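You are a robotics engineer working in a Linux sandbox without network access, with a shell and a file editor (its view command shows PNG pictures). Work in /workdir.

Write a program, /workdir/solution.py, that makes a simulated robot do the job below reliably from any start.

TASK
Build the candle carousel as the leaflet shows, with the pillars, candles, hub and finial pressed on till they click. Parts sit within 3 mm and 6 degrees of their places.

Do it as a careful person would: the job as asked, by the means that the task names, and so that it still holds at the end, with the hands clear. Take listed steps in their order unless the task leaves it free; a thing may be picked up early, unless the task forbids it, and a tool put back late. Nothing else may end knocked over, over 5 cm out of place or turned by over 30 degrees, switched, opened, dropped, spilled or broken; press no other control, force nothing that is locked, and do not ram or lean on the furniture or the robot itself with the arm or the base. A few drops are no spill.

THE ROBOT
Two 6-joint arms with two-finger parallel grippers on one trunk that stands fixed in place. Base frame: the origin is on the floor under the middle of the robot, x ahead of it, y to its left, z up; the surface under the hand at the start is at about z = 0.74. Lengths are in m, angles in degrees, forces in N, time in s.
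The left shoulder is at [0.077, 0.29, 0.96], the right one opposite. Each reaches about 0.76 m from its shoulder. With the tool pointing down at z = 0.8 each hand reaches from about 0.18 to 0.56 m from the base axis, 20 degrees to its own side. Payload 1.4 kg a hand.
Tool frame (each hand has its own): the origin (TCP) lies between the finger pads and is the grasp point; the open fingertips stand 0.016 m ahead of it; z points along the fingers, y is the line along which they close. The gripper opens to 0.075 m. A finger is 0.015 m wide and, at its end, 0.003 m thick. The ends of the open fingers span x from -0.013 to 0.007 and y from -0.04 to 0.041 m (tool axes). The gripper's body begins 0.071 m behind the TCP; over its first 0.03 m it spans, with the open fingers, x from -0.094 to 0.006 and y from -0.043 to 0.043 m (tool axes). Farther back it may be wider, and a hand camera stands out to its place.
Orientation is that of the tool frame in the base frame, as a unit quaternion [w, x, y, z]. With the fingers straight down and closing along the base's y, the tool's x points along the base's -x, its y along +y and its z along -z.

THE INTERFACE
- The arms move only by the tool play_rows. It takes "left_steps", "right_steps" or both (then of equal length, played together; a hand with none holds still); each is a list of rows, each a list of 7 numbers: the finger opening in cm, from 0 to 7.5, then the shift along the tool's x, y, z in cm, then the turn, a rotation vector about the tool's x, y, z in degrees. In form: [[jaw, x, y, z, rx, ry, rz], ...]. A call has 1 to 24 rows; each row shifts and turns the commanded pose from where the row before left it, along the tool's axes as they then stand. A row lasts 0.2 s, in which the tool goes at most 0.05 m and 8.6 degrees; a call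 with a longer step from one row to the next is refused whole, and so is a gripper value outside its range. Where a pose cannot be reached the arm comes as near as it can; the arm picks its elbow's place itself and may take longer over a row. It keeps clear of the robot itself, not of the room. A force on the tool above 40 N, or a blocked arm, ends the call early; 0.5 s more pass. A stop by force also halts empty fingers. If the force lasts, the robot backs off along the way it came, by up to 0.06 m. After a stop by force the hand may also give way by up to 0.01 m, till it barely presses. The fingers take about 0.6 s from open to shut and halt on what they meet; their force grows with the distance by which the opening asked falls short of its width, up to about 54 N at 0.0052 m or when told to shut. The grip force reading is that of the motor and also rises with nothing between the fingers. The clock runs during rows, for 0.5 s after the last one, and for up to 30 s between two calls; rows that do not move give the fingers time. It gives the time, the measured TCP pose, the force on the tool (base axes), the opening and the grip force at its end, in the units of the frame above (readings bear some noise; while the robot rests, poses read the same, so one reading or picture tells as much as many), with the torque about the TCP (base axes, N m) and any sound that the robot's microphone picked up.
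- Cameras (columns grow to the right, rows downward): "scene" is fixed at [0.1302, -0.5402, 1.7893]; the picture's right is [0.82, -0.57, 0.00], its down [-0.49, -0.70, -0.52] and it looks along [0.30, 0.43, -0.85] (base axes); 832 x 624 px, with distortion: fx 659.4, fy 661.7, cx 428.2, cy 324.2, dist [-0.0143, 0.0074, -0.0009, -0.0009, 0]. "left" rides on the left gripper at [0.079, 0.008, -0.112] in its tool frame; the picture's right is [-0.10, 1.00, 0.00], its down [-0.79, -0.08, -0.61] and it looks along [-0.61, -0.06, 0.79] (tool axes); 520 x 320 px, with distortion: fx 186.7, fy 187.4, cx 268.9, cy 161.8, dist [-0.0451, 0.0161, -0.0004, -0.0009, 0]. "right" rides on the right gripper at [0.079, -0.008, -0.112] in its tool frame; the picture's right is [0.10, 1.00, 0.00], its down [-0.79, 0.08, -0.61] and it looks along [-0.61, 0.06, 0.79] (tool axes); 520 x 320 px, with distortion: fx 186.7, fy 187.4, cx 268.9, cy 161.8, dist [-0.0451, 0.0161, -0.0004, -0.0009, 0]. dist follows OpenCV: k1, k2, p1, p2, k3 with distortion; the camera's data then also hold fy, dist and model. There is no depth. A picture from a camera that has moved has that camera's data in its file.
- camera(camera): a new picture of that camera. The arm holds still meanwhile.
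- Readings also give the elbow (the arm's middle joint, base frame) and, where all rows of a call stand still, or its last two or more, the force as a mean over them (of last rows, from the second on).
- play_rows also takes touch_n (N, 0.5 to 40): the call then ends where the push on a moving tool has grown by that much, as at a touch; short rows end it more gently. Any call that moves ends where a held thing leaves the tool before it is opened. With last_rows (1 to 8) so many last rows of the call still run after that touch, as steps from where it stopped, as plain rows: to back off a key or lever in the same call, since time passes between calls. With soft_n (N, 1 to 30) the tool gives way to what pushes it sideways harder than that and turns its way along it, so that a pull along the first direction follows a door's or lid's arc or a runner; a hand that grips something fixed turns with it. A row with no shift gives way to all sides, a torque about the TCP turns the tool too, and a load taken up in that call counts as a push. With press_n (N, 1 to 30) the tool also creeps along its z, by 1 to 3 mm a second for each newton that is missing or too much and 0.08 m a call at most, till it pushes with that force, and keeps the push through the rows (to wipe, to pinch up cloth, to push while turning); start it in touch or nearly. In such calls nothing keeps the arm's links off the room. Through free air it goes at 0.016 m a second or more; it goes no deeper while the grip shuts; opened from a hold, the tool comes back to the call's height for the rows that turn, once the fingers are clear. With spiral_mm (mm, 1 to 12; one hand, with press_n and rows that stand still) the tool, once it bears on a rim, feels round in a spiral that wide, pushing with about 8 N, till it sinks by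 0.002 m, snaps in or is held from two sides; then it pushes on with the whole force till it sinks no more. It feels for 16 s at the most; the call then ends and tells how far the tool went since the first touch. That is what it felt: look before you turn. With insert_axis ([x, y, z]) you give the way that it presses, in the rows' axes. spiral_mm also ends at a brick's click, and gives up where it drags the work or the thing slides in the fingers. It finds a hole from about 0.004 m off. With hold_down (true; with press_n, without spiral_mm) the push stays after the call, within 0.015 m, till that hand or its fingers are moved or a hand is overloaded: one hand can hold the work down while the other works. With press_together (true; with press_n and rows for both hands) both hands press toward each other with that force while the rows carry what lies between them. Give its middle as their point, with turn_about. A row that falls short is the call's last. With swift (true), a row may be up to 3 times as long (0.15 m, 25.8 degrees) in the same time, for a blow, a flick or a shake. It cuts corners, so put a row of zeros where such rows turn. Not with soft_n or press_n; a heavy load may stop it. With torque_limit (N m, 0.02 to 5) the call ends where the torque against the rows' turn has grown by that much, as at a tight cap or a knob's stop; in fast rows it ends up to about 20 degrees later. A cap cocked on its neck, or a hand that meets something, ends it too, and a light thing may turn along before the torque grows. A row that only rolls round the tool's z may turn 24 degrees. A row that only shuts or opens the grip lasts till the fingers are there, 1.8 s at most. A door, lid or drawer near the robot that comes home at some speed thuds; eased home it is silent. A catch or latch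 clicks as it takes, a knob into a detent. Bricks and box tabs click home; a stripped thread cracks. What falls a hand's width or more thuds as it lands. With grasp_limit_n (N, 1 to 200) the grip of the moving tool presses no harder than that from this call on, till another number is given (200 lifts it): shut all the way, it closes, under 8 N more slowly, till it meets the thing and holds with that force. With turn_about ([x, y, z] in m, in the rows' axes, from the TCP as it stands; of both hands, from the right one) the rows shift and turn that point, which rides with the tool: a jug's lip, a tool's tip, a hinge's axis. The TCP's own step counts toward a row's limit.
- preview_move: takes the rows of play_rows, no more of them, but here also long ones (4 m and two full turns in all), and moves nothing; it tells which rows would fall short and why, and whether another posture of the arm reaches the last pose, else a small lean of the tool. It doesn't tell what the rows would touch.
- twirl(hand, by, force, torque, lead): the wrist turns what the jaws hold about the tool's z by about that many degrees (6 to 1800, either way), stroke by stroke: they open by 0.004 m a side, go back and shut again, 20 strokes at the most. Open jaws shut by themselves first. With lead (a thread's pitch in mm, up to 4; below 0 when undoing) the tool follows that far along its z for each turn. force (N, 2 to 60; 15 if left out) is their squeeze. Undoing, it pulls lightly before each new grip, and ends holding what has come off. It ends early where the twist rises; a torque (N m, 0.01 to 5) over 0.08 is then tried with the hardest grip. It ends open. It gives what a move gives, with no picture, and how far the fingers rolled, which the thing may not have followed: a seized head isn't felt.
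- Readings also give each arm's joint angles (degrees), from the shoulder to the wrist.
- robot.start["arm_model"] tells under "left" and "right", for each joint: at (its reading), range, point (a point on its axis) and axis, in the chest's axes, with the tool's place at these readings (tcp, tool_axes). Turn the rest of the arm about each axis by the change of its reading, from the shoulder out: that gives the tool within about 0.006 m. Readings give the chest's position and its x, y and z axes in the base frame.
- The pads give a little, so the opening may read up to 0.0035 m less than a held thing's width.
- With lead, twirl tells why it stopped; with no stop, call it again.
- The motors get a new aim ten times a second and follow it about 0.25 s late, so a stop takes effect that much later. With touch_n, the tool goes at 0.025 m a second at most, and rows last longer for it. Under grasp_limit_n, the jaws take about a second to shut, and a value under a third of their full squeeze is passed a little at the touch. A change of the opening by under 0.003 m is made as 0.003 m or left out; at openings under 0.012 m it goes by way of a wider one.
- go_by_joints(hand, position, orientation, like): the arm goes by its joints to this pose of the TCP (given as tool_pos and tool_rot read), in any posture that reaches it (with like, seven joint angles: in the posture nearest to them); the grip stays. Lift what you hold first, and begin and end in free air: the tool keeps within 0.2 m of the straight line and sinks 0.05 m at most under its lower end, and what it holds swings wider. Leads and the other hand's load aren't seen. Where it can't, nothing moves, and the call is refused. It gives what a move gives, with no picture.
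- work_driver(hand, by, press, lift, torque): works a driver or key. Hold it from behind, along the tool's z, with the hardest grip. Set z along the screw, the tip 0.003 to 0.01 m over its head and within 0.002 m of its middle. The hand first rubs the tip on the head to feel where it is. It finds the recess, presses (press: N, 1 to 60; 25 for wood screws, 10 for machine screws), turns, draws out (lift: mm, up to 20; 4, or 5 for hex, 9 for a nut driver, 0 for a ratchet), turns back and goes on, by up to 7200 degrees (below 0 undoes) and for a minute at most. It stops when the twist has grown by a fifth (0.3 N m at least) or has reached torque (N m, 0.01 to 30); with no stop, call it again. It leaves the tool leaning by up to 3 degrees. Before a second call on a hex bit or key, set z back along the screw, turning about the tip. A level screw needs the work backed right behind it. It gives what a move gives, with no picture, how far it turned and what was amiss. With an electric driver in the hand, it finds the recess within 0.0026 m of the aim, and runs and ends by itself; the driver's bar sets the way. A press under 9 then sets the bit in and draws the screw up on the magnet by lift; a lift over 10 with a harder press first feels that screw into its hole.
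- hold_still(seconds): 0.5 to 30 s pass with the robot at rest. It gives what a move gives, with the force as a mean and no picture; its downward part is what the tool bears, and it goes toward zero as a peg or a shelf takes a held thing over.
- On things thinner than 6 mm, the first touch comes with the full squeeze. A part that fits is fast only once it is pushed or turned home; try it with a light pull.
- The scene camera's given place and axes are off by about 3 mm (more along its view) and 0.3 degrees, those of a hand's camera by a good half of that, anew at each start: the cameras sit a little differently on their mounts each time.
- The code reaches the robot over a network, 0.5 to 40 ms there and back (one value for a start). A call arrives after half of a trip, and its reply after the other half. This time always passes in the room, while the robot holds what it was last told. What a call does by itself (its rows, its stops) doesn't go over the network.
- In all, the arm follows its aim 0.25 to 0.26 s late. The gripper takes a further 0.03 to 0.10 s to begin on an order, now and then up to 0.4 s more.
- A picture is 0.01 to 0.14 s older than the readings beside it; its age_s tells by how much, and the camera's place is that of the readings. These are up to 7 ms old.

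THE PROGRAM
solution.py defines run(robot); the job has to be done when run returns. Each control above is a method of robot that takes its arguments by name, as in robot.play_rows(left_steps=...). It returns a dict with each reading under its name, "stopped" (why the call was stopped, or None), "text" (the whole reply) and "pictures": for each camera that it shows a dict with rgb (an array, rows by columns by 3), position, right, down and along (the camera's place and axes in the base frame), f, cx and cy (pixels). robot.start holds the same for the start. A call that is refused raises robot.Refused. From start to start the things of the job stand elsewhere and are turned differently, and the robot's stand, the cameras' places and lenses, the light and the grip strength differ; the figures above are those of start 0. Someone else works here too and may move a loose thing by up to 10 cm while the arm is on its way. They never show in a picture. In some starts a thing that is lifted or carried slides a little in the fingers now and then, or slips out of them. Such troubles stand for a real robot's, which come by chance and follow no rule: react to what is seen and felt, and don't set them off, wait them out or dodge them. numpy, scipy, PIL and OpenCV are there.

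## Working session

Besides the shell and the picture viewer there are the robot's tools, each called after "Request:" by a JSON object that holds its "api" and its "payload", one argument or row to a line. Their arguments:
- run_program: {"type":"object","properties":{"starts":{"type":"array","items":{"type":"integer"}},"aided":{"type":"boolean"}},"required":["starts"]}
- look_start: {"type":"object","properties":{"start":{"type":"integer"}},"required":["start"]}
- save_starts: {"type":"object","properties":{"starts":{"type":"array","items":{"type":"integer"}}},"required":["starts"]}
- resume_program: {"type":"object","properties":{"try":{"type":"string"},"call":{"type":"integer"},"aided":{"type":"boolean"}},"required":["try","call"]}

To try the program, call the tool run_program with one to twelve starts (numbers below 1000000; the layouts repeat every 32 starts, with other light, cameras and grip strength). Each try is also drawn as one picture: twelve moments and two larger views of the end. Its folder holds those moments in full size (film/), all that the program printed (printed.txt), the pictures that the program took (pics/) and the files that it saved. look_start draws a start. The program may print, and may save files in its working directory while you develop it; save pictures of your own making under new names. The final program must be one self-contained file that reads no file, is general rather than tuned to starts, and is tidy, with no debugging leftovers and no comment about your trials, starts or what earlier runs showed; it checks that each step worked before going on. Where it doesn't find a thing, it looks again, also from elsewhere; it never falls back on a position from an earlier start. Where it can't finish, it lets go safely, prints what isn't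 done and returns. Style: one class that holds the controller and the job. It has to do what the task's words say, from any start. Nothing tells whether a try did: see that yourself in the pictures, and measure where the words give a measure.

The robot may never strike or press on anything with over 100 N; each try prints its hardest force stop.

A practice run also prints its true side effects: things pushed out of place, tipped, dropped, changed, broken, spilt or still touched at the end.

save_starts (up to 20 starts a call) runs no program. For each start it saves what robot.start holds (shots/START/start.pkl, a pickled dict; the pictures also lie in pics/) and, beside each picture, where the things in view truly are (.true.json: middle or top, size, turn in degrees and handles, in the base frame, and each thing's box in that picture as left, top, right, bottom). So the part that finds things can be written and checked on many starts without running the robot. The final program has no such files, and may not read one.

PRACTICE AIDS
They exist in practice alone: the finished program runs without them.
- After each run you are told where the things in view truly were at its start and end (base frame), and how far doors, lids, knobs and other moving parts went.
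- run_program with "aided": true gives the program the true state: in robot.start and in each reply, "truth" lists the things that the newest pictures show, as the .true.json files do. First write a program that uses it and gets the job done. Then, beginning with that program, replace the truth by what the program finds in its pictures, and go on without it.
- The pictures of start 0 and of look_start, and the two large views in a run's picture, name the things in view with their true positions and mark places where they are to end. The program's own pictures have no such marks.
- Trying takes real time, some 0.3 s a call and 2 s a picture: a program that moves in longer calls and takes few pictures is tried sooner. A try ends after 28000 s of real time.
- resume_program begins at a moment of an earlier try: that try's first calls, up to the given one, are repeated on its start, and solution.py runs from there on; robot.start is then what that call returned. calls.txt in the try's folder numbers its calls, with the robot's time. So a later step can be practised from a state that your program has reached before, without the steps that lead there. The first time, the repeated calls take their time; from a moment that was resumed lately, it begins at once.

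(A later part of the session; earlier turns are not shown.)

```bash
cd /workdir && cat src/e2_grips.py src/h_plan.py
```

```text
from e_body import *
# ---------------------------------------------------------------- ways to hold the parts, and their places

PITCHES = np.arange(-130, 131, 10) * DEG
WIDE, EMPTY, JAW_PLAY, PAD_GIVE = 75 * MM, 3 * MM, 14 * MM, 1.3 * MM
BAR, SQUARE, EDGEWISE = 8.3 * MM, 10.3 * MM, 14.3 * MM     # jaws on a vane's bar: least, most by its faces, most at all
HOVER, GENTLE = 40 * MM, 10
ROD_TOP, ROD_OVER_PEGS, YOKE_TOP = 197 * MM * Z, 45 * MM, 157 * MM
KEYED = {kind: SYMMETRY[kind] for kind in ("vane", "yoke")}     # the other parts fit however they are spun


@dataclass(eq=False)
class Grip:
    """The tool's pose in the part's frame, the point between the pads, the part's width there, and a penalty.

    Jaws that shut a little askew on a part turn it, so that the grip becomes another. More askew they hold a
    bar by its edges, which only serves to move it about on the table. A pinch has an opening but no known width.
    """
    hold: np.ndarray
    point: np.ndarray
    width: float
    cost: float
    askew: bool = False
    becomes: "Grip" = None
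    opening: float = None


def grips_at(point, width, depth, cost=0.0, heading=0.0, roll=0.0):
    """Grips at all pitches on a point (mm) that lies `depth` ahead of the TCP."""
    point = np.array(point) * MM
    holds = pose(point, about(X, roll) @ hand_axes(heading, PITCHES)) @ pose((2 * MM, 0, -depth * MM))
    return [Grip(hold, point, width * MM, cost, roll != 0) for hold in holds]


def vane_grips():
    grips = []
    for heading in (0, math.pi):
        for x, depth, cost in ((8, 9, 0), (8, 12, 0.3), (24, 9, 0.3), (24, 12, 0.6), (34, 13, 1.5)):
            square = grips_at((x, 0, 5.4), 9.8, depth, cost, heading)[6:21]
            grips += square
            for side in (-1, 1) if depth > 9 else ():
                rolling = grips_at((x, 0, 5.4), 9.8, depth, cost + 0.8, heading, side * 15 * DEG)[6:21]
                grips += [replace(grip, becomes=other) for grip, other in zip(rolling, square)]
                grips += grips_at((x, 0, 5.4), 13.8, depth, cost + 0.8, heading, side * 30 * DEG)[6:21]
    return grips


def yoke_grips():
    grips = [grip for heading in ALL_ROUND[:8] for grip in grips_at((0, 0, 19), 27.4, 9, 0, heading)]
    grips += [grip for turn in (-90, 90) for grip in grips_at((0, 45, 7), 29.6, 11, 0.8, turn * DEG)]
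    return grips + [grip for heading in ALL_ROUND for grip in grips_at((0, 73, 6), 28, 12, 3, heading)[7:20]]


GRIPS = {
    "turntable": (grips_at((0, 0, 100), 14.2, 3) + grips_at((0, 0, 123), 16.2, 3, 0.1)
                  + grips_at((0, 0, 165), 7.4, 3, 0.6)),
    "tree": grips_at((0, 0, 24), 24, 7) + grips_at((0, 0, 37), 22, 7, 0.3) + grips_at((0, 0, 22), 24, 11.5, 0.6),
    "pillar": grips_at((0, 0, 85), 15.8, 3) + grips_at((0, 0, 110), 16.5, 3, 0.3) + grips_at((0, 0, 78), 16.4, 12, 1),
    "candle": grips_at((0, 0, 45), 13.8, 3) + grips_at((0, 0, 57), 13.8, 6, 0.3) + grips_at((0, 0, 45), 13.8, 13, 1),
    "yoke": yoke_grips(),
    "hub": grips_at((0, 0, 20), 56, 7),
    "vane": vane_grips(),
    "finial": (grips_at((0, 0, 21), 18.6, 7) + grips_at((0, 0, 21), 18.6, 10.5, 0.2)
               + grips_at((0, 0, 20), 18.6, 13, 0.8)),
}
JAWS = {kind: min(max(grip.width for grip in grips if not grip.askew) + JAW_PLAY, WIDE)
        for kind, grips in GRIPS.items()}


@functools.cache
def grip_table(kind):
    """For each grip on a kind of part: its penalty, and the index of the grip that it becomes."""
    index = {grip: k for k, grip in enumerate(GRIPS[kind])}
    return np.array([grip.cost for grip in index]), np.array([index[grip.becomes or grip] for grip in index])


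def long_axis(kind, T):
    return T[:3, 0 if kind == "vane" else 2]


def pinch(part, tool, point, opening):
    """The grip of a tool astride a point of a part. Shutting, the jaws turn a lying part square to themselves."""
    across, hold = np.cross(Z, long_axis(part.kind, part.T)), inv(part.T) @ tool
    turn = wrap(math.atan2(tool[1, 1], tool[0, 1]) - math.atan2(across[1], across[0]), math.pi)
    turned = pose(apply(part.T, point)) @ spin(turn * (across @ across > 0.5)) @ pose(R=part.T[:3, :3]) @ pose(-point)
    return Grip(hold, point, None, 0, True, Grip(inv(turned) @ tool, point, None, 0), opening)


def crept(T, angles):
    """The poses of a vane on the table that has crept round, as it may, about a point just beyond its blade."""
    pivot = apply(T, 128 * MM * X)
    return pose(pivot) @ spin(angles) @ pose(-pivot) @ T


def overturned(part):
    return part.kind == "vane" and part.T[2, 2] < -0.3


def backed(tools, distance=HOVER):
    return tools @ pose(-distance * Z)


@dataclass(eq=False)
class Place:
    """A pose for a part on a host (or on the table), reached `depth` below its first touch and with some force."""
    host: Frame
    at: np.ndarray
    depth: float = 0
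    force: float = 1

    @property
    def clicks(self):
        return self.force > 6

    @property
    def forces(self):
        """With which a part is pressed here, one after the other."""
        return self.force + 4 * np.arange(4 if self.clicks else int(self.force > 0))

    @property
    def T(self):
        return self.at if self.host is None else self.host.T @ self.at

    def height(self, part):
        return (inv(self.T) @ part.T)[2, 3]


def spots(places, z):
    return [pose(np.array([*place, z]) * MM) for place in places]


# In the leaflet's order: what bears each kind of part, where, how deep it goes in, and how hard it is pushed.
SEATS = {"turntable": ("base", spots([(0, 0)], 4.3), 20 * MM, 2),
         "tree": ("turntable", list(spin(THIRDS) @ spots(TREE_SPOTS[:1], 24.2)), 8.3 * MM, 1),
         "pillar": ("base", spots(PILLAR_SPOTS, 6.6), 8.8 * MM, 13),
         "candle": ("base", spots(CUP_SPOTS, 19), 12 * MM, 16),
         "yoke": ("base", spots([(0, 0)], 147.3), 9.8 * MM, 0),
         "hub": ("turntable", spots([(0, 0)], 186.5), 11.8 * MM, 15),
         "vane": ("hub", list(spin(SIXTHS) @ spots([(18.9, 0)], 29.2)), 12 * MM, 2.5),
         "finial": ("hub", spots([(0, 0)], 29.2), 11.5 * MM, 14)}
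SUNK, PROUD = 4.5 * MM, 2.2 * MM     # how deep a part is surely in its hole, and how high surely not home
# In pressings that a part which has clicked is taken to have had; pillars come loose soonest.
TRUST = {"pillar": 0.1, "candle": 4.5, "hub": 3.5, "finial": 3.5}
POKED = {"tree": "tree", "vane": "vane", "finial": "vane"}     # by what the rotor is turned for each kind of part
# In the host's frame: the radius and height at which a fingertip pokes, and its lead at the start and at the touch.
POKES = {"tree": (38 * MM, 37 * MM, 55 * DEG, 28 * DEG), "vane": (50 * MM, 27 * MM, 28 * DEG, 11 * DEG)}
# Points at which the parts can be pinched, in mm, and how much it matters there that the jaws come square.
HANDLES = {"vane": [(22, 0, 5.4, 4), (7, 0, 5.4, 14), (66, 0, 5.4, 10)], "hub": [(0, 0, 20, 4)],
           "yoke": [(*polar(73, a + 90 * DEG, 5), 4) for a in THIRDS], "turntable": [(0, 0, 100, 4), (0, 0, 170, 4)],
           "tree": [(0, 0, 15, 8), (0, 0, 30, 4), (0, 0, 45, 14)], "pillar": [(0, 0, z, 4) for z in (25, 75, 125)],
           "candle": [(0, 0, 20, 4), (0, 0, 50, 4)], "finial": [(0, 0, 7, 12), (0, 0, 20, 5)]}
# The room that the finished carousel takes up.
OUTLINE = make_shape(lathe([(0, 115), (92, 106), (92, 88), (172, 88), (172, 28), (214, 28), (214, 130), (240, 130)],
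                           DARK), [], 20)
SOCKET_DEPTHS = {"pillar": 8.5 * MM, "tree": 8.6 * MM, "candle": 13 * MM, "turntable": 23 * MM, "vane": 12 * MM}
# Roll and pitch in which a part can be set down on the table, with a penalty.
STANDS = {"turntable": [(0, 25, 3)], "tree": [(0, 97.5, 1)], "pillar": [(0, 90, 3)], "candle": [(0, 0, 1), (0, 90, 3)],
          "yoke": [(0, 0, 0)], "hub": [(0, 0, 0)], "vane": 3 * [(-30, 8, 0)] + [(-10, 5, 2)],
          "finial": [(0, 0, 1), (0, 85, 1)]}
# Stood on its blade, an overturned vane topples right side up; else it may at least be laid down another way round.
TOPPLING = [(-15, 62, 0), (-15, 72, 0.5), (-15, 82, 1), (150, 3, 3)]

TIPS = {"vane": -12 * MM * Z}
SEARCH = [polar(1.1 * MM * math.sqrt(k), 2.4 * k) for k in (0, 0, *range(2, 18))]
IN_HAND = np.array([1 * MM, 0.4 * MM, 1 * MM, 1 * DEG, 2.5 * DEG, 1 * DEG])
SLIDE = np.array([9 * MM, 0, 9 * MM, 0, 20 * DEG, 0])
GUIDED = spread(0.2, 0.1, 0.1, 3)      # the turntable's play under the yoke
FIRM = spread(0.2, 0.15, 0.1, 0.3)
PLAY = {"base": spread(0.7, 0, 0, 0.4), "turntable": spread(0.2, 1.5, 0.1, 3), "tree": spread(0.3, 1.5, 0.1, 1),
        "yoke": spread(0.5, 0.3, 0.3, 0.4), "vane": spread(0.3, 1.5, 0.2, 2), "candle": spread(0.2, 0.5, 0.1, 1),
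        "finial": spread(0.2, 1, 0.1, 1)} | dict.fromkeys(("tray", "rack", "block"), spread(2, 0, 0, 1.5))

# Tool poses in which the shut fingertips' lowest point, or a point just within the pads' lower rim, lies at the origin.
AXES = (hand_axes(ALL_ROUND[:, None, None], PITCHES[9:22, None])
        @ about(Z, np.arange(-3, 4) * 30 * DEG)).reshape(-1, 3, 3)
FLAT_AXES = (hand_axes(np.arange(72)[:, None, None] * 5 * DEG, np.array([[80], [85], [90]]) * DEG)
             @ about(Z, np.array([-105, -90, -75, 75, 90, 105]) * DEG)).reshape(-1, 3, 3)
TIP_BALLS = finger_pair(0)[finger_pair(0)[:, 2] > 14 * MM, :3]
TOUCHES = np.array([pose(2 * MM * Z - min(TIP_BALLS @ R.T, key=lambda centre: centre[2]), R)
                    for R in (*AXES, *FLAT_AXES)])
UPWARD = unit(AXES[:, 2] * (1, 0, 1))
PINCHES = np.array([pose(np.zeros(3), AXES) @ pose(((1.3, 0, -16) + UPWARD * (5 - depth, 0, -depth)) * MM)
                    for depth in (7, 3.5)])
    # ------------------------------------------------------------ choosing grips and places

    def rate(self, arm, tools, jaw, solids, place=None, own=(), ease=0, rise=HOVER):
        """The cost of each tool pose (for a part at some place), come to from above or behind; infinite if impossible.

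        Setbacks narrow the margins, and so does `ease`, for a pose that was rated before and has only changed a little.
        """
        ease += min(self.setbacks, 4) / 6
        least_slack, least_room = max(2 - 2 * ease, -0.5) * DEG, (0.5 - 1.5 * ease) * MM
        rise += place.depth + ROD_OVER_PEGS * (place in self.seats["yoke"]) if place else 0
        fussiness = (place.depth > 0) + place.clicks if place else 0
        costs, flat = np.full(tools.shape[:-2], np.inf), tools.reshape(-1, 4, 4)
        lowest = (flat[:, 2, :3] @ HAND_BALLS[:, :3].T + flat[:, 2, 3:] - HAND_BALLS[:, 3]).min(1)
        chosen = np.flatnonzero((lowest > TABLE_Z) & (joints_for(arm, flat)[1] > -4 * DEG))
        if len(chosen):
            both = np.stack([flat[chosen], backed(flat[chosen]), raised(flat[chosen], rise)])
            slack = joints_for(arm, reading_for(arm, both))[1].min(0)
            chosen, both, slack = chosen[slack > least_slack], both[:, slack > least_slack], slack[slack > least_slack]
        if len(chosen):
            q, balls = joints_for(arm, both)[0], hand_balls(jaw)
            centres, radii = body_balls(arm, q[0], balls)
            room, roofed = clearance(centres, radii, solids + list(own), 0.5), np.zeros(len(chosen))
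            for postures in q[1:]:
                clear = room > least_room
                room[clear] = np.minimum(room[clear], clearance(*body_balls(arm, postures[clear], balls), solids, 0.5))
            for shutting in (jaw - JAW_PLAY / 2, jaw - JAW_PLAY) if jaw >= JAW_PLAY else ():
                clear = room > least_room
                fingers = body_balls(arm, q[0, clear], finger_pair(shutting))
                room[clear] = np.minimum(room[clear], clearance(*fingers, solids, 0.5))
            for back in (10 * MM, 22 * MM):
                clear = room > least_room
                withdrawn = centres[clear] - back * both[0, clear, None, :3, 2]
                room[clear] = np.minimum(room[clear], clearance(withdrawn, radii, solids + list(own), 0.5))
            roofed[room > least_room] = clearance(centres[room > least_room] + 0.11 * Z, radii, solids) < 0
            wrist = np.abs(q[0, :, 4] - math.pi / 2) / (70 * DEG)
            cost = 2 * np.exp(-slack / (6 * DEG)) + 3 * np.exp(-room / (3 * MM)) + 2 * wrist ** 4 + 2 * roofed
            cost += fussiness * np.maximum(softness(arm, q[0]) / MM - 6, 0) / 3.5
            for failure in self.failures:
                apart = (both[0] - failure)[:, :3]
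                close = np.linalg.norm(apart[..., 3], axis=1) < 15 * MM
                cost += 3 * (close & (np.linalg.norm(apart, axis=(1, 2)) < 0.35))
            costs.reshape(-1)[chosen] = np.where(room > least_room, cost, np.inf)
        return costs

    def station(self, part, place, penalty=0.0, turn=0.0, wanted=None, solids=None):
        """Rate the wanted grips (by arm) on a part at a place, with the rotor turned so far."""
        holds = np.array([grip.hold for grip in GRIPS[part.kind]])
        wanted = np.ones((len(self.arms), len(holds)), bool) if wanted is None else wanted
        wanted = wanted & [place.host is None or not grip.askew for grip in GRIPS[part.kind]]
        T, solids = self.turning(turn) @ place.T, solids or self.solids(part, turn)
        tools = (T @ spin(KEYED.get(part.kind, ALL_ROUND)))[:, None] @ holds
        costs = np.full((len(self.arms), *tools.shape[:2]), np.inf)
        for arm, cost, chosen in zip(self.arms, costs, wanted):
            cost[:, chosen] = self.rate(arm, tools[:, chosen], JAWS[part.kind], solids, place, [(part.shape, T)])
        return Station(place, turn, penalty, costs.min(1), tools[costs.argmin(1), np.arange(len(holds))])

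    def grip_cost(self, part, T, solids):
        """The cost of the best grip on a part in this pose among these solids."""
        return (self.station(part, Place(None, T), solids=solids).costs + grip_table(part.kind)[0]).min()

    def spot(self, part):
        """The place at which a part is now."""
        return Place(part.parent, part.local)

    def vacant(self, kind):
        return [seat for seat in self.seats.get(kind, []) if all(thing.seat is not seat for thing in self.things)]

    def goals(self, kind):
        """The seats that may be filled next, with penalties and the turns of the rotor that come first."""
        seats = self.vacant(kind)
        if not any(thing.kind == POKED.get(kind) for thing in self.rotor()):
            furthest = max(seat.T[0, 3] for seat in seats)
            return [(seat, 30 * (furthest - seat.T[0, 3]) * (kind not in POKED), 0.0) for seat in seats]
        goals = []
        for yaw in ALL_ROUND if kind != "finial" else ALL_ROUND[:4] - 15 * DEG:
            turn, seat = min(((wrap(yaw - yaw_of(seat.at)), seat) for seat in seats), key=lambda pair: abs(pair[0]))
            pokes = math.ceil(abs(turn) / POKE - 0.01)
            goals.append((seat, 1.2 * pokes, turn * (pokes > 0)))
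        return goals

    def stops(self, part, count):
        """Places, with penalties, where a part can be set down to be gripped anew."""
        stops = [(place, REGRIP + (7 if part.kind == "vane" else 1)) for place in self.sockets(part.kind, part)
                 if (part.kind != "pillar" or (part.kind, round(place.at[0, 3], 2)) in self.homes)
                 and self.gaps(part, raised(place.T, place.depth + 5 * MM)).min() > 2 * MM]
        rng, edge = np.random.default_rng(0), self.table[0, 0]
        stands = TOPPLING if overturned(part) else STANDS[part.kind]
        for x, y, yaw in rng.uniform((edge + 0.03, -0.45, -math.pi), (0.62, 0.55, math.pi), (12 * count, 3)):
            *angles, penalty = stands[rng.integers(len(stands))]
            T = lying = pose((x, y, 0), about(Z, yaw)) @ resting(part.kind, *angles)
            if stands is TOPPLING and angles[1] > 45:
                lying = pose((x, y, 0), about(Z, yaw)) @ pose(-80 * MM * X) @ resting("vane", -30, 8)
            if (len(stops) < count and apply(lying, part.shape.edge_points)[:, 0].min() > edge + 0.02
                    and self.gaps(part, lying).min() > 20 * MM):
                risky = part.kind == "vane" and self.straying(lying, 2.5) > 0
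                stops.append((Place(None, T), REGRIP + penalty + 2 * risky))
        return stops

    def drops(self, load, count):
        """Places close above the table, with penalties, where a load can be let go however it sits in the hand."""
        balls, places, edge = hand_balls(JAWS[load.kind]), [], self.table[0, 0]
        for x, y, *angles in self.rng.uniform((edge + 0.1, -0.4, -2, -0.3), (0.58, 0.5, 2, 1.1), (count, 4)):
            tool = pose((x, y, 0), hand_axes(*angles))
            underside = apply(tool @ load.local, load.shape.edge_points)[:, 2].min()
            lowest = min(underside, (apply(tool, balls[:, :3])[:, 2] - balls[:, 3]).min() - 3 * MM)
            T = raised(tool @ load.local, TABLE_Z - lowest)
            if self.gaps(load, T).min() > 30 * MM:
                places.append((Place(None, T), 200 * (underside - lowest)))
        return places

    def cheapest(self, part, start, stations, remaining):
        """The best move of a part to one of the stations, given what remains to be done from each."""
        best, (extra, after) = Move(), grip_table(part.kind)
        for station, rest in zip(stations, remaining):
            costs = start.costs + extra + station.costs[:, after] + rest
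            a, k = np.unravel_index(costs.argmin(), costs.shape)
            best = min(best, Move(costs[a, k], part, self.arms[a], GRIPS[part.kind][k], inv(part.T) @ start.tools[a, k],
                                  station.place, station.turn))
        return best

    def plan(self, part, count):
        """The first move of the cheapest way to seat a part, by way of at most two of so many stops."""
        start, (extra, after) = self.station(part, self.spot(part)), grip_table(part.kind)
        if np.isinf(start.costs).all():
            return Move()
        wanted = np.array([np.isin(np.arange(len(after)), after if count else after[np.isfinite(costs)])
                           for costs in start.costs])
        goals = [self.station(part, *goal, wanted) for goal in self.goals(part.kind)]
        stops, onward = [self.station(part, *stop) for stop in self.stops(part, count)] if count else [], []
        seating = np.min([goal.costs[:, after] + goal.penalty for goal in goals], 0)
        for _ in range(2):
            onward = [(stop.costs + extra + seating).min() + stop.penalty for stop in stops]
            seating = np.min([seating] + [stop.costs[:, after] + cost for stop, cost in zip(stops, onward)], 0)
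        return self.cheapest(part, start, goals + stops, [goal.penalty for goal in goals] + onward)

    def choose(self, parts):
        """The next move for one of some like parts; stops are only thought of when the direct ways are poor.

        Vanes in the tray come first, as they are gripped in a way that needs room over the hub.
        """
        move = Move()
        for count, enough in ((0, 2.5), (40, 6.5), (200, 12)):
            for k, part in enumerate(sorted(parts, key=lambda part: part.parent is None)):
                if move.cost > enough * (2 if count and k else 1):
                    plan = self.plan(part, count)
                    plan.cost -= 3 * (part.kind == "vane" and part.parent is not None and not count)
                    move = min(move, plan)
        return move

    def destination(self, arm, wish):
        """The place, and the tool's pose there, for the load as it is held: the one wished for, its like or a stop."""
        part, solids = arm.load, self.solids(arm.load)
        spins = spin(KEYED.get(part.kind, np.arange(72) * 5 * DEG)) @ inv(part.local)
        square = part.kind != "vane" or abs(part.local[1, 1]) > math.cos(10 * DEG) and not (wish and wish.host is None)
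        likes = self.vacant(part.kind) if wish in self.seats[part.kind] else [wish] * (wish is not None)
        for places in (lambda: [(like, 3 * (like is not wish)) for like in likes], lambda: self.stops(part, 40),
                       lambda: self.stops(part, 200), lambda: self.drops(part, 200)):
            best = Move()
            for place, penalty in places():
                if square or place.host is None:
                    costs = self.rate(arm, place.T @ spins, arm.opening + JAW_PLAY, solids, place, ease=1, rise=27 * MM)
                    best = min(best, Move(costs.min() + penalty, hold=place.T @ spins[costs.argmin()], place=place))
            if best.cost < np.inf:
                return best.place, best.hold
        raise Trouble(f"there is no place for the {part.kind}")

    def clearing(self, last_chance):
        """A move that takes a part away from where the finished carousel would keep the hands from it."""
        base = self.first("base")
        fixtures = [(TRUNK, pose())] + [(thing.shape, thing.T) for thing in self.things if thing.kind not in SEATS]
        later = fixtures + [(OUTLINE, base.T)]
        for part in self.loose():
            if (part.kind in ("vane", "finial") and np.linalg.norm(part.T[:3, 3] - base.T[:3, 3]) < 0.3
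                    and self.grip_cost(part, part.T, later) >= self.grip_cost(part, part.T, fixtures) + 2):
                stops = [self.station(part, *stop, solids=self.solids(part) + later) for stop in self.stops(part, 60)]
                move = self.cheapest(part, self.station(part, self.spot(part)), stops,
                                     [stop.penalty + (stop.costs + grip_table(part.kind)[0]).min() for stop in stops])
                if not move.part and (last_chance or part.kind == "vane"):
                    move = self.plan_pinch(part, later)
                if move.part:
                    return move
        return None

    def stroke(self, waypoints, rise=HOVER):
        """The cost, arm and tool pose with which a shut gripper's tip best follows these (point, solids) pairs."""
        options = []
        for arm in self.arms:
            costs, tools = 1 + TOUCHES[:, 2, 2], [pose(point) @ TOUCHES for point, _ in waypoints]
            for poses, (_, solids) in zip(tools, waypoints):
                able = np.isfinite(costs)
                costs[able] += self.rate(arm, poses[able], 0, solids, rise=rise) / len(waypoints)
            options.append(Move(costs.min(), arm=arm, hold=tools[0][costs.argmin()]))
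        return min(options)

    def poke_point(self, thing, angle):
        """Where the fingertip is at this angle from a built-in tree or vane."""
        (radius, height, _, _), seat = POKES[thing.kind], thing.seat
        return apply(seat.host.T, polar(radius, math.atan2(seat.at[1, 3], seat.at[0, 3]) + angle, height))

    def plan_poke(self, kind, turn):
        """The best way to turn the rotor so far by pushing one of its trees or vanes along."""
        lead, best = math.copysign(POKES[kind][2], turn), Move()
        for thing in self.rotor():
            if thing.kind == kind:
                best = min(best, replace(self.stroke([(self.poke_point(thing, angle - lead), self.solids(turn=angle))
                                                      for angle in np.linspace(0, turn + 0.3 * lead, 4)]), part=thing))
        return best

    def pinches(self, part, moving=False, poised=None):
        """The best few ways to set open jaws astride a part on the table, with nothing else between them.

        If an arm is poised over the part, only ways for which its hand hardly has to turn.
        """
        handles = np.array(HANDLES[part.kind][:1 if moving or overturned(part) else None])
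        solids, points, moves = self.solids(part), handles[:, :3] * MM, []
        ways = PINCHES[:, np.linalg.norm(AXES - poised.hand.T[:3, :3], axis=(1, 2)) < 0.7] if poised else PINCHES
        for count, aside in enumerate((0,) if moving else (0, 5, -5, 0, 6, -6, 0, 4, -4, 0, 0)):
            leaning = rot(self.rng.normal(0, 4 * DEG, 3) * (count > 2))
            tools = pose(apply(part.T, points), leaning)[:, None, None] @ ways @ pose(aside * MM * Y)
            along, edgewise = (tools[..., :3, 1] @ axis for axis in (long_axis(part.kind, part.T), part.T[:3, 2]))
            awry = handles[:, 3, None, None] * along ** 2 + abs(aside) / 10
            awry[:, 1] += 1.5 + 8 * edgewise[:, 1] ** 2 * (part.kind == "vane") * (handles[:, :1] < 40)
            awry += 8 * overturned(part) * (1 - tools[..., :3, 2] @ part.T[:3, 0])
            for arm in [poised] if poised else self.arms:
                costs = self.rate(arm, tools, JAW_PLAY, solids) / 2 + awry + tools[..., 2, 1] ** 2
                able = np.argsort(costs, None)[:min(np.isfinite(costs).sum(), 1500)]
                for jaw in (WIDE,) if moving else (WIDE, 0.045, 0.026):
                    totals = costs.flat[able] + 15 * (WIDE - jaw) + self.rate(
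                        arm, tools.reshape(-1, 4, 4)[able], jaw, solids, own=[(part.shape, part.T)]) / 2
                    for k in np.argsort(totals)[:min(np.isfinite(totals).sum(), 4)]:
                        index = np.unravel_index(able[k], costs.shape)
                        grip = pinch(part, tools[index], points[index[0]], jaw)
                        moves.append(Move(totals[k], part, arm, grip, grip.hold))
            if moves and min(moves).cost < 5:
                break
        return sorted(moves)[:12]

    def plan_pinch(self, part, bystanders, moves=None):
        """The best way to take a part, however the jaws get it, to where it can be gripped among the bystanders."""
        moves, best = moves or (self.pinches(part) if part.parent is None else []), Move()
        stops = [stop for stop in self.stops(part, 60) if stop[0].host is None] if moves else []
        onward = np.array([penalty + min(self.grip_cost(part, place.T, bystanders), 20) for place, penalty in stops])
        onward += self.rng.random(len(stops))
        for move in moves if stops else ():
            poses = np.array([place.T for place, _ in stops])[:, None] @ spin(KEYED.get(part.kind, ALL_ROUND))
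            tools = poses @ move.grip.becomes.hold
            costs = onward + self.rate(move.arm, tools, JAWS[part.kind], self.solids(part), ease=1).min(1)
            best = min(best, replace(move, cost=move.cost + costs.min(), place=stops[costs.argmin()][0]))
        return best
```

```bash
cd /workdir && cat src/i_job.py
```

```text
    # ------------------------------------------------------------ handling

    def engage(self, arm, jaw):
        """Get the other arm out of the way and choose this one's opening."""
        self.park(self.other(arm))
        arm.jaw = jaw

    def close_in(self, move, jaw):
        """Bring the open jaws close to a part and look at it, following it if it has moved."""
        arm, part = move.arm, move.part
        self.engage(arm, jaw)
        for _ in range(2):
            expected = part.T
            self.travel(arm, backed(expected @ move.hold))
            view = self.look(arm)
            self.review(view, part)
            self.note("confirm", part.kind, "%.2f/%d" % agreement(view.cache["found"], part), part in self.things, gap(expected, part.T)[:3] / MM, gap(expected, part.T)[3:] / DEG)
            if part in self.loose() and belies(view, part) and belies(self.align(view), part):
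                self.lose(part)
            if part not in self.things or np.isinf(self.rate(arm, part.T @ move.hold, jaw, self.solids(part), ease=1)):
                raise Trouble(f"the {part.kind} lies otherwise than expected")
            if alike(part.kind, expected, part.T):
                break

    def lose(self, part):
        """Forget where a part is, so that it is looked for anew, lying in any way."""
        self.assume(part, part.T, None, FIRM)
        self.things = [thing for thing in self.things if thing is not part]
        self.fallen.add(part.kind)
        part.seat = None

    def grasp(self, move):
        """Take hold of a part, if it lies as the move expects."""
        arm, part = move.arm, move.part
        self.attempt = part.T @ move.hold
        self.close_in(move, move.grip.opening or JAWS[part.kind])
        self.glide(arm, part.T @ move.hold, 0.008)
        self.look(arm)
        self.settle(arm, part.T @ move.hold, 1 * MM, 1.2 * MM)
        if np.linalg.norm(gap(arm.hand.T, part.T @ move.hold)[:3]) > 4 * MM:
            self.note("kept", gap(arm.hand.T, part.T @ move.hold)[:3] / MM, arm.force)
            self.glide(arm, backed(arm.hand.T))
            raise Trouble(f"something keeps the jaws from the {part.kind}")
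        self.shut(move)

    def shut(self, move):
        """Shut the jaws on a part. Where they come askew: gently at first, and hard once it is off its support."""
        arm, part, grip, jaw = move.arm, move.part, move.grip, move.arm.jaw
        point = apply(move.hold @ inv(grip.hold), grip.point)
        held = inv(arm.hand.T) @ part.T @ grip.hold @ inv((grip.becomes or grip).hold)
        if grip.becomes or grip.askew:
            self.set_jaw(arm, 0, grasp_limit_n=GENTLE)
            self.note("gentle", round(arm.opening / MM, 1))
            self.play(arm, [raised(arm.command, 8 * MM)], firm=True)
        self.set_jaw(arm, 0, grasp_limit_n=200)
        self.note("shut", round(arm.opening / MM, 1), round((grip.width or 0) / MM, 1), gap(part.T @ move.hold, arm.hand.T)[:3] / MM)
        misfit = abs(arm.opening + PAD_GIVE - grip.width) if grip.width else 0
        if arm.opening < EMPTY or misfit > (5 if grip.askew else 3.5) * MM:
            self.let_go(arm, jaw)
            if not part.seat:
                self.lose(part)
            raise Trouble(f"the jaws missed the {part.kind}")
        axis = long_axis(part.kind, held)
        R = swing(unit(Y - axis * axis[1]), Y) @ held[:3, :3]
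        if part.kind == "vane" and arm.opening < SQUARE:
            face = R[:, np.abs(R[1]).argmax()]
            R = swing(face * np.sign(face[1]), Y) @ R
        doubt = IN_HAND * (1 + grip.askew) + (part.kind == "yoke") * np.r_[0, 0, 0, 3 * DEG * np.abs(R[:, 2])]
        doubt += spread(1, 6) * (grip.width is None)
        self.assume(part, arm.hand.T @ pose(apply(held, point) * (1, 0, 1) - R @ point, R), arm.hand, doubt, point)
        arm.load = part

    def let_go(self, arm, jaw):
        arm.load = None
        self.set_jaw(arm, jaw)
        self.glide(arm, backed(arm.hand.T))

    def check_load(self, arm, view):
        """Find what the hand holds anew if a picture shows that it has slid. Tells whether it has stayed put."""
        part, before, doubt = arm.load, arm.load.local, self.doubt(arm.load)
        self.check_built(self.align(view))
        self.note("load", "%.2f/%d" % agreement(view.cache["found"], part))
        if not shows(view, part, 0.5):
            slides = self.rng.normal(0, np.maximum(SLIDE, 2 * doubt), (4000, 6)) * self.rng.uniform(0.2, 1, (4000, 1))
            hits, best = math.prod(agreement(view.cache["found"], part)), None
            self.things.remove(part)
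            canvas = make_canvas(view, self.things + self.robot_parts, self.table)
            self.probe.kind, self.probe.shape = part.kind, part.shape
            sightings = [self.sight(canvas, part.T @ spin(turn * DEG), arm.hand, 0)
                         for turn in ((0, -8, 8, -16, 16) if part.kind == "yoke" else (0,))]
            sightings.append(self.best_sighting(canvas, arm.hand.T @ nudged(pose(), slides) @ before, arm.hand, 0))
            self.things.append(part)
            self.note("SLID?", "%.0f" % hits, *["%.2f/%.0f" % (one.share, one.hits) for one in sightings])
            for sighting in sightings:
                if sighting.share > 0.4 and sighting.hits > (1.25 * hits + 8) * (1 if sighting.share > 0.6 else 1.5):
                    best = nearest_turn(sighting.T, part.T, SYMMETRY.get(part.kind))
                hits = max(hits, sighting.hits * (sighting.share > 0.4))
            if best is not None:
                self.assume(part, best, arm.hand, IN_HAND, apply(inv(best), arm.hand.T[:3, 3]))
                self.align(view)
                self.note("SLID", gap(before, part.local)[:3] / MM, gap(before, part.local)[3:] / DEG)
        change = gap(before, part.local)
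        return np.linalg.norm(change[:3]) < 4 * MM and np.linalg.norm(change[3:]) < 5 * DEG

    def carrying(self, arm, T, near):
        """The tool's pose, close to `near`, that gives the load pose T or one that is as good."""
        return nearest_turn(T, near @ arm.load.local, KEYED.get(arm.load.kind)) @ inv(arm.load.local)

    def bear(self, arm, tool, force):
        """The command that presses the load down with this force while the tool is at that pose."""
        return straining(arm, tool, apply(tool, arm.load.local[:3, 3]), force)

    def descend(self, arm, tool, depth):
        """Lower the load in small steps to so far past the pose of its first touch. Returns how deep it got.

        Above the mouth the steps centre the load; below it they bear down a notch harder whenever it sticks.
        """
        tip, notch = apply(arm.load.local, TIPS.get(arm.load.kind, np.zeros(3))), 3.5 * MM / softness(arm, arm.joints)
        lag, centring, sinking, force, height = gap(arm.hand.anchor, arm.command)[:3], np.zeros(3), 0.0, 0.0, np.inf
        most = 1.3 if tool[2, 3] > TABLE_Z + YOKE_TOP + 30 * MM else 2.7
        trace = []
        for count in range(28):
            miss = apply(arm.hand.T, tip) - apply(tool, tip)
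            sank, height, aside = height - miss[2], miss[2], miss * (1, 1, 0)
            stuck, astray = sank < 0.6 * MM, aside - within(aside, 1.2 * MM)
            trace.append("%.1f,%.1f,%.1f/%.1f" % (*(miss / MM), force))
            if height < -depth or stuck and (force > most or height < min(2 * MM - depth, -SUNK)):
                break
            if height > 3.5 * MM and count > 13:
                self.note("way", *trace)
                raise Trouble(f"something is in the way of the {arm.load.kind}")
            step = 3.5 * MM if 3 * MM - depth < height < -4 * MM or height > 9 * MM else 2 * MM
            if height > 2.5 * MM:
                waiting = np.linalg.norm(aside) > 1.2 * MM and height < 6 * MM and count < 10
                centring = within(centring - 0.7 * aside, 10 * MM)
                sinking = min(sinking + (stuck and not waiting) * 1.5 * MM, 9 * MM)
                step = 0 if waiting else step - min(np.linalg.norm(aside) / 2, 1 * MM)
            else:
                centring = within(centring - 0.6 * astray, 10 * MM)
                force = force + notch if stuck else force / 2 if sank > 1.2 * MM else force
            goal = pose(lag + centring - sinking * Z) @ self.bear(arm, raised(tool, height - step), force)
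            if not self.play(arm, line(arm.command, goal, 0.008)):
                raise Trouble(f"the {arm.name} arm falls short")
        self.note("down", len(trace), *[t for t in trace if float(t.split(",")[2].split("/")[0]) < 3.5])
        return -height

    def enter(self, arm, mouth, near, depth, dabs):
        """Bring the load to the pose at which it first touches, and dab about there till it sinks in."""
        expected, host = mouth.T, mouth.host
        for count, aim in enumerate(SEARCH[:dabs]):
            self.glide(arm, self.carrying(arm, raised(mouth.T, 13 * MM), near), 0.006)
            if count % 3 == 1:
                self.review(self.look())
            view = self.picture(arm)
            if count and host in self.rotor() and arm.load.kind in POKES:
                self.find_spin(view, self.first("turntable"), math.pi / len(SYMMETRY[host.kind]), 5)
            self.check_load(arm, view)
            if not self.stays(mouth, expected, 12 * MM):
                raise Trouble(f"the place for the {arm.load.kind} has moved")
            tool = pose(aim) @ self.carrying(arm, mouth.T, near)
            if self.descend(arm, tool, depth) > SUNK:
                return
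            self.pull(arm, raised(tool, 16 * MM))
            self.jostle(host)
            self.loosen(arm.load, IN_HAND / 2)
        raise Trouble(f"the {arm.load.kind} would not go in")

    def stays(self, place, T, tolerance):
        """Whether a place is still about there."""
        return (place.host is None or place.host in self.things) and np.linalg.norm(gap(place.T, T)[:3]) < tolerance

    def pull(self, arm, tool):
        """Raise the load to this pose of the tool against friction."""
        for force in (0.7, 1.5, 3):
            self.play(arm, line(arm.command, self.bear(arm, tool, -force), 0.015))
            if arm.hand.T[2, 3] > tool[2, 3] - 1.5 * MM:
                break

    def jostle(self, thing):
        """Allow for what a touch does to the thing and to those that bear it."""
        while thing is not None:
            self.loosen(thing, PLAY.get(thing.kind, FIRM) if thing.play is None else thing.play)
            thing = thing.parent

    def push_home(self, arm, place, near, forces):
        """Press the load straight down onto its seat with these forces. Tells whether it has clicked."""
        offset = arm.load.T[:3, 3] - place.T[:3, 3]
        point = place.T[:3, 3] + within(offset * (1, 1, 0), 1 * MM) + offset * Z
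        upright = self.carrying(arm, pose(point, place.T[:3, :3]), near)
        self.note("home", offset / MM, gap(upright, arm.hand.T)[3:] / DEG, "soft %.1f" % (softness(arm, arm.joints) / MM))
        clicked = self.press(arm, upright, point, forces)
        self.jostle(place.host)
        return clicked and place.clicks

    def press(self, arm, tool, point, forces):
        """Bear down at a point with one force after the other, till a click is heard. Tells whether it is."""
        snaps = self.snaps
        for force in np.minimum(forces, min(28, MOST_LEAD / softness(arm, arm.joints))):
            up, down = (np.linspace(1, force, min(most, round(force / step) + 2))[1:]
                        for most, step in ((14, 1.5), (9, 2.5)))
            course = np.r_[up, force, force, down[-2::-1], 0.5 if force < 6 else -0.7]
            self.play(arm, list(straining(arm, tool, point, course)), firm=True)
            self.note("push", round(force, 1), gap(tool, arm.hand.T)[:3] / MM, self.snaps - snaps)
            if self.snaps > snaps:
                return True
        return False

    def pin(self, part, place):
        """Take a part to stand on the axis of its place; its height stays to be measured."""
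        seen = inv(place.T) @ part.T
        play = PLAY.get(part.kind, FIRM) if part.play is None else part.play
        self.assume(part, raised(nearest_turn(place.T, part.T, KEYED.get(part.kind)), seen[2, 3]), place.host,
                    np.maximum(play, spread(0, 0, 1.5, 2)), TIPS.get(part.kind, np.zeros(3)))

    def release(self, arm, place, clicked):
        """Let go of the load, and count it as built in if it has clicked or is seen to stand in a seat."""
        part, seating = arm.load, place in self.seats[arm.load.kind]
        if place.host is None:
            self.suppose(part, nearest_turn(place.T, part.T, KEYED.get(part.kind)))
            self.restless.add(part)
        else:
            self.pin(part, place)
        if place in self.seats["yoke"]:
            self.first("turntable").play = GUIDED
            self.pin(self.first("turntable"), self.seats["turntable"][0])
        self.let_go(arm, arm.opening + JAW_PLAY)
        view = self.picture(arm)
        if place.host is not None and place.height(part) > PROUD:
            self.note("high", round(place.height(part) / MM, 1))
            self.pick(view, part, pose(np.outer(np.linspace(-place.height(part), 0, 5), Z)) @ part.anchor)
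        if place in self.seats["turntable"] + self.seats["hub"]:
            self.find_spin(view, part, math.pi / len(SYMMETRY[part.kind]))
        self.align(view)
        self.note("RELEASED", part.kind, "%.2f/%d" % agreement(view.cache["found"], part), (inv(place.T) @ part.T)[:3, 3] / MM, "tilt %.1f" % (tilt_of(inv(place.T) @ part.T) / DEG))
        highest = place.depth - 3 * MM if self.pressings.get(part, 0) < 2 else 3 * MM
        part.seat = place if seating and (clicked or shows(view, part, 0.3) and place.height(part) < highest) else None
        if seating:
            self.served.add(place)
        if part.seat and part not in self.pressings:
            sure = clicked and place.height(part) < 1.6 * MM
            self.pressings[part], self.setbacks = TRUST[part.kind] if sure and place.clicks else 0, 0
        if not part.seat and not shows(view, part, 0.3):
            self.lose(part)
        self.review(view)

    def deliver(self, arm, wish=None):
        """Put the load at the place wished for, or else wherever it can be gripped anew."""
        for _ in range(4):
            place, near = self.destination(arm, wish)
            if wish and place.host is not wish.host:
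                self.failures.append(self.attempt)
            self.attempt = near
            mouths = [Place(place.host, raised(place.at, place.depth))]
            if place in self.seats["yoke"]:
                rod = self.first("turntable")
                mouths.insert(0, Place(rod, inv(rod.T) @ pose(apply(rod.T, ROD_TOP), place.T[:3, :3])))
            expected = mouths[0].T
            self.travel(arm, self.carrying(arm, raised(expected, 25 * MM), near))
            self.loosen(arm.load, IN_HAND)
            steady = self.check_load(arm, self.picture(arm))
< truncated lines 261-267 >
...       self.play(arm, line(arm.command, self.bear(arm, self.carrying(arm, place.T, near), 1), 0.003))
        else:
            for mouth in mouths:
                self.enter(arm, mouth, near, place.depth - 2.7 * MM, 12 if place in self.seats[arm.load.kind] else 6)
            clicked = self.push_home(arm, place, near, place.forces)
        self.release(arm, place, clicked)

    def lift(self, arm, grip):
        """Raise the load off the table. Unless the jaws' gap has made sure what it is, a picture has to."""
        part, start = arm.load, arm.hand.T
        sure = grip.width is not None or part.kind == "vane" and BAR < arm.opening < EDGEWISE
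        self.glide(arm, raised(start, HOVER if sure else HOVER / 2), 0.008)
        for eye in (arm, None):
            view = self.picture(eye)
            self.check_load(arm, view)
            share, count = agreement(view.cache["found"], part)
            if sure or (shows(view, part, 0.35) if eye else share > 0.6 and count > 20):
                return
        self.glide(arm, raised(start, -6 * MM), 0.005)
        self.let_go(arm, arm.opening + JAW_PLAY)
        self.lose(part)
        raise Trouble(f"the jaws do not seem to hold the {part.kind}")

    def draw_out(self, arm, holder):
        """Rock the load up out of its hole, and see that it has not wedged there and taken the holder along."""
        part, start, beat = arm.load, arm.hand.T, np.arange(1, 25)
        upright = pose(part.T[:3, 3], swing(part.T[:3, 2], Z) @ part.T[:3, :3])
        for rock in (1.2 * DEG, 2.5 * DEG, 4 * DEG):
            rocking = rock * np.c_[np.cos(beat), np.sin(beat)] * np.minimum(np.minimum(beat, 24 - beat) / 3, 1)[:, None]
            tools = nudged(upright, np.c_[np.outer(beat * 0.8 * MM, Z), rocking, 0 * beat]) @ inv(part.local)
            self.play(arm, [self.bear(arm, tool, -1) for tool in tools])
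            self.pull(arm, raised(tools[-1], 12 * MM))
            self.jostle(holder)
            view = self.look(arm)
            share, count = agreement(view.cache["found"], *self.riders(holder))
            self.note("DRAWN", holder.kind, "%.2f/%d" % (share, count), gap(start, arm.hand.T)[:3] / MM, gap(tools[-1], arm.hand.T)[3:] / DEG)
            if share > 0.4 or count < 25:
                return
            self.glide(arm, start, 0.005)
        self.suppose(part, part.T, holder)
        self.let_go(arm, JAWS[part.kind])
        raise Trouble(f"the {part.kind} sticks in the {holder.kind}")

    def carry(self, move):
        """Take a part to the place that a move names."""
        self.note("MOVE", move.part.kind, move.arm.name, "cost %.1f" % move.cost, "from", move.part.T[:3, 3] / MM, "to", move.place.host.kind if move.place.host else "table", move.place.T[:3, 3] / MM, "grip", move.grip.point / MM, move.grip.hold[:3, 2].round(2), "askew" * move.grip.askew, "turns" * bool(move.grip.becomes), move.grip.opening or "", move.grip.hold[:3, 1].round(2))
        arm, holder = move.arm, move.part.parent
        self.pressings.pop(move.part, None)
        self.grasp(move)
        arm.wish = move.place
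        if holder is None:
            self.lift(arm, move.grip)
        else:
            self.draw_out(arm, holder)
            self.glide(arm, raised(arm.hand.T, HOVER / 2), 0.008)
        self.deliver(arm, move.place)

    def waylay(self, vane):
        """The first good pinch along a creeping vane's way, if any, with the vane's pose there and its time."""
        for ahead in range(13, 110 if self.surveyed else 30, 5):
            self.creep(ahead)
            move, meeting = min(self.pinches(vane, moving=True), default=Move()), vane.T
            self.creep(-ahead)
            if move.cost < 4.8:
                return move, meeting, self.time + ahead
        return None

    def catch(self, move, meeting, due):
        """Hold wide jaws over the pose at which a creeping vane is due, take it there and lay it down anew."""
        if due > self.time + 30:
            self.note("WAIT", meeting[:3, 3] / MM, "cost %.1f due %.1f" % (move.cost, due))
            return self.pause(min(due - self.time - 26, 30))
        arm, rate, self.attempt = move.arm, self.rates[move.part], meeting @ move.hold
        self.note("CATCH", meeting[:3, 3] / MM, "rate %.1f cost %.1f due %.1f" % (rate / DEG, move.cost, due), arm.name, move.hold[:3, 2].round(2), move.hold[:3, 1].round(2))
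        arm.jaw = WIDE
        if self.surveyed:
            self.park(self.other(arm))
        else:
            self.look(arm)
        self.travel(arm, raised(backed(self.attempt, 30 * MM), 20 * MM))
        self.pause(max(due - self.time - SHUTTING - 2.5, 0.5))
        seen, expected = self.time, move.part.T
        self.review(self.look(arm), move.part)
        vane = next((thing for thing in self.loose("vane") if tilt_of(inv(expected) @ thing.T) < 20 * DEG
                     and np.linalg.norm(gap(expected, thing.T) * (1, 1, 1, 0, 0, 0.1)) < 70 * MM), None)
        if vane is None:
            raise Trouble("the creeping vane is not where it was heading")
        self.rates.pop(vane, None)
        self.pause(0.5)
        self.note("caught up", gap(expected, vane.T)[:3] / MM, vane.T[:3, 3] / MM, "lead %.1f" % (self.time - seen + SHUTTING))
        vane.anchor = crept(vane.anchor, rate * (self.time - seen + SHUTTING))
        move = min(self.pinches(vane, True, arm), default=None)
        if move is None:
            raise Trouble("the vane has crept out of the jaws' way")
        self.note("repinch %.1f" % move.cost, gap(arm.hand.T, vane.T @ move.hold)[3:] / DEG)
        self.glide(arm, raised(vane.T @ move.hold, -1.5 * MM), 0.01)
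        self.settle(arm, raised(vane.T @ move.hold, -1.5 * MM), 5 * MM, 2 * MM)
        self.shut(move)
        self.lift(arm, move.grip)
        self.park(self.other(arm))
        self.review(self.look())
        self.deliver(arm, self.plan_pinch(vane, self.solids(vane), [move]).place)

    def calm(self):
        """Go after the creeping vane that strays most; before the survey, only if it strays. Tells whether it has."""
        self.watch()
        straying = {vane: self.straying(vane.T, 100 * rate) for vane, rate in self.rates.items()}
        for vane in sorted(straying, key=straying.get, reverse=True):
            if (self.surveyed or straying[vane]) and (meeting := self.waylay(vane)):
                self.catch(*meeting)
                return True
        return False

    def turn_rotor(self, kind, turn):
        """Push one of the rotor's trees or vanes along with a fingertip."""
        move, rotor = self.plan_poke(kind, turn), self.first("turntable")
        self.note("POKE", kind, round(turn / DEG), "cost %.1f" % move.cost)
        if move.arm is None:
            raise Trouble("the rotor cannot be turned")
        arm, (lead, touch) = move.arm, np.copysign(POKES[kind][2:], turn)
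        offset, self.attempt = move.hold[:3, 3] - self.poke_point(move.part, -lead), move.hold
        self.engage(arm, 0)
        self.travel(arm, raised(move.hold, HOVER))
        self.look(arm)
        angles = np.r_[np.linspace(-lead, turn - touch, math.ceil(abs(turn + lead) / (5 * DEG))), turn - 0.8 * lead]
        tools = pose(offset + [self.poke_point(move.part, angle) for angle in angles], move.hold[:3, :3])
        self.glide(arm, tools[0], 0.008)
        self.settle(arm, tools[0], 2 * MM, 2 * MM)
        self.play(arm, list(reading_for(arm, tools)))
        self.glide(arm, raised(arm.hand.T, HOVER))
        rotor.anchor = rotor.anchor @ spin(turn)
        view = self.picture(arm)
        self.find_spin(view, rotor, 21 * DEG)
        self.align(view)

    # ------------------------------------------------------------ the job

    def built(self):
        return [thing for thing in self.things if thing.seat]

    def unclicked(self):
        """How many more of the built-in parts have to be heard to click."""
        return sum(part.seat.clicks for part in self.built()) - self.snaps + self.pops

    def amiss(self):
        """The built-in part that is likeliest not to be home, if one is heard or seen not to be."""
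        if self.unclicked() > 0:
            parts = [part for part in self.built() if part.seat.clicks]
        else:
            self.pressings.update({part: TRUST[part.kind] for part in self.built() if part.seat.clicks})
            parts = [part for part in self.built()
                     if not part.seat.clicks and part.seat.height(part) > PROUD and self.pressings.get(part, 0) < 2]
        return min(parts, key=lambda part: self.pressings.get(part, 0)) if parts and self.patience else None

    def press_again(self, part):
        """Press once more on a built-in part."""
        self.note("REPRESS", part.kind, part.T[:3, 3] / MM, self.snaps, self.pops, self.unclicked(), round(part.seat.height(part) / MM, 1))
        self.pressings[part], self.patience = self.pressings.get(part, 0) + 1, self.patience - 1
        if part.kind == "pillar" and self.first("yoke").seat:
            return self.press_through_yoke(part)
        seat, start = part.seat, self.station(part, replace(part.seat, at=part.local))
        move = self.cheapest(part, start, [start], [0])
        if move.arm:
            self.grasp(move)
            self.push_home(move.arm, seat, move.arm.hand.T, seat.forces[1:] if seat.clicks else [seat.force + 2])
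            self.release(move.arm, seat, seat.clicks)

    def press_through_yoke(self, pillar):
        """Press a pillar home with a fingertip on the yoke's arm above it."""
        base = self.first("base")
        point = apply(base.T, pillar.seat.at[:3, 3] * (0.92, 0.92, 0) + YOKE_TOP * Z)
        move = Move()
        for turn in sorted(wrap(ALL_ROUND), key=abs) if len(self.vacant("vane")) < 6 else [0]:
            pokes = 1.5 * math.ceil(abs(turn) / POKE - 0.01)
            if move.cost > pokes + 2.5:
                option = self.stroke([(point + 4 * MM * Z, self.solids(turn=turn))], 3 * MM)
                move = min(move, replace(option, cost=option.cost + pokes, turn=turn))
        self.note("THROUGH", "%.1f" % move.cost, round(move.turn / DEG), move.arm and (move.arm.name, move.hold[:3, 2].round(2), move.hold[:3, 1].round(2)))
        if move.cost == np.inf:
            raise Trouble("no finger gets at the yoke")
        if move.turn:
            self.pressings[pillar] -= 0.7
            return self.turn_rotor("vane", np.clip(move.turn, -POKE, POKE))
        self.attempt = move.hold
        self.engage(move.arm, 0)
        self.travel(move.arm, backed(move.hold))
        self.look(move.arm)
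        move.hold[:3, 3] += apply(base.T, pillar.seat.at[:3, 3] * (0.92, 0.92, 0) + YOKE_TOP * Z) - point
        self.glide(move.arm, raised(move.hold, 1 * MM), 0.008)
        self.settle(move.arm, move.hold, 1.5 * MM, 2 * MM)
        self.press(move.arm, raised(move.arm.hand.T, -3 * MM), point, pillar.seat.force + np.array([2, 7]))
        self.glide(move.arm, backed(raised(move.hold, 4 * MM)), 0.008)
        self.jostle(self.first("yoke"))

    def advance(self, kind):
        """Do the next thing toward seating a part of this kind."""
        parts = self.loose(kind)
        if self.first("base") not in self.things:
            return self.search("base", 10)
        if not parts:
            return self.search(kind, 10)
        parts = [part for part in parts if part not in self.restless]
        if not parts:
            return self.pause(5)
        move = kind in ("turntable", "pillar", "yoke") and self.clearing(kind == "yoke") or self.choose(parts)
        if move.part is None:
            part = parts[self.rng.integers(len(parts))]
            move = self.plan_pinch(part, self.solids(part))
        if move.part is None:
            self.lose(part)
            self.search(kind, 1)
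            raise Trouble(f"the hands cannot get at the {kind}")
        if move.turn:
            self.turn_rotor(POKED[kind], np.clip(move.turn, -POKE, POKE))
        else:
            self.carry(move)

    def inspect(self):
        """Look the carousel over from both sides."""
        middle = apply(self.first("base").T, 0.14 * Z)
        for part in self.built():
            self.loosen(part, spread(0, 0, 0.7, 0))
        for arm in self.arms:
            self.engage(arm, WIDE)
            self.travel(arm, self.vantage(arm, middle, 0.3, 0.88, unit((middle - arm.foot) * (1, 1, 0))))
            self.review(self.look(arm))
        self.note("INSPECT", *["%s %.1f" % (part.kind[:3], part.seat.height(part) / MM) for part in self.built()])

    def empty_hands(self):
        """Set down whatever a setback has left in a hand."""
        for arm in self.arms:
            if arm.load and arm.opening < EMPTY:
                self.lose(arm.load)
                arm.load = None
            elif arm.load and arm.load.seat:
                self.release(arm, arm.load.seat, True)
            elif arm.load:
                wish, arm.wish = arm.wish, None
                self.glide(arm, raised(arm.hand.T, HOVER), 0.008, firm=True)
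                self.check_load(arm, self.picture(arm))
                self.deliver(arm, wish)

    def step(self):
        """Look anew and do what is due. Tells whether a last look has found all in place."""
        self.empty_hands()
        self.pause(0.5)
        self.review(self.look() if self.surveyed else self.measure_table(self.look()))
        if self.calm():
            return False
        part, kind = self.amiss(), next((kind for kind in SEATS if self.vacant(kind)), None)
        done, self.inspected = self.inspected and not (part or kind), not (part or kind)
        if not self.surveyed:
            self.survey()
        elif part:
            self.press_again(part)
        elif kind:
            self.advance(kind)
        elif not done:
            self.inspect()
        return done

    def build(self):
        """Take one step after the other, till the job is done or there are too many setbacks in a row."""
        for _ in range(200):
            self.note("STEP", next((kind for kind in SEATS if self.vacant(kind)), None) if self.surveyed else "survey")
            try:
                if self.setbacks > 10 or self.step():
                    return
            except Trouble as trouble:
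                self.note("TROUBLE", trouble)
                self.setbacks += 1
                self.failures.append(self.attempt)
                print("Setback:", trouble)

    def run(self):
        parking = [functools.partial(self.park, arm) for arm in self.arms]
        for step in (self.build, self.empty_hands, self.empty_hands, *parking):
            try:
                step()
            except Trouble as trouble:
                print("Setback:", trouble)
        left = [f"{len(self.vacant(kind))} x {kind} not built in" for kind in SEATS if self.vacant(kind)]
        left += [f"{self.unclicked()} not heard to click"] * (self.unclicked() > 0)
        print("Not done: " + ", ".join(left) if left else "All parts are built in.")
```

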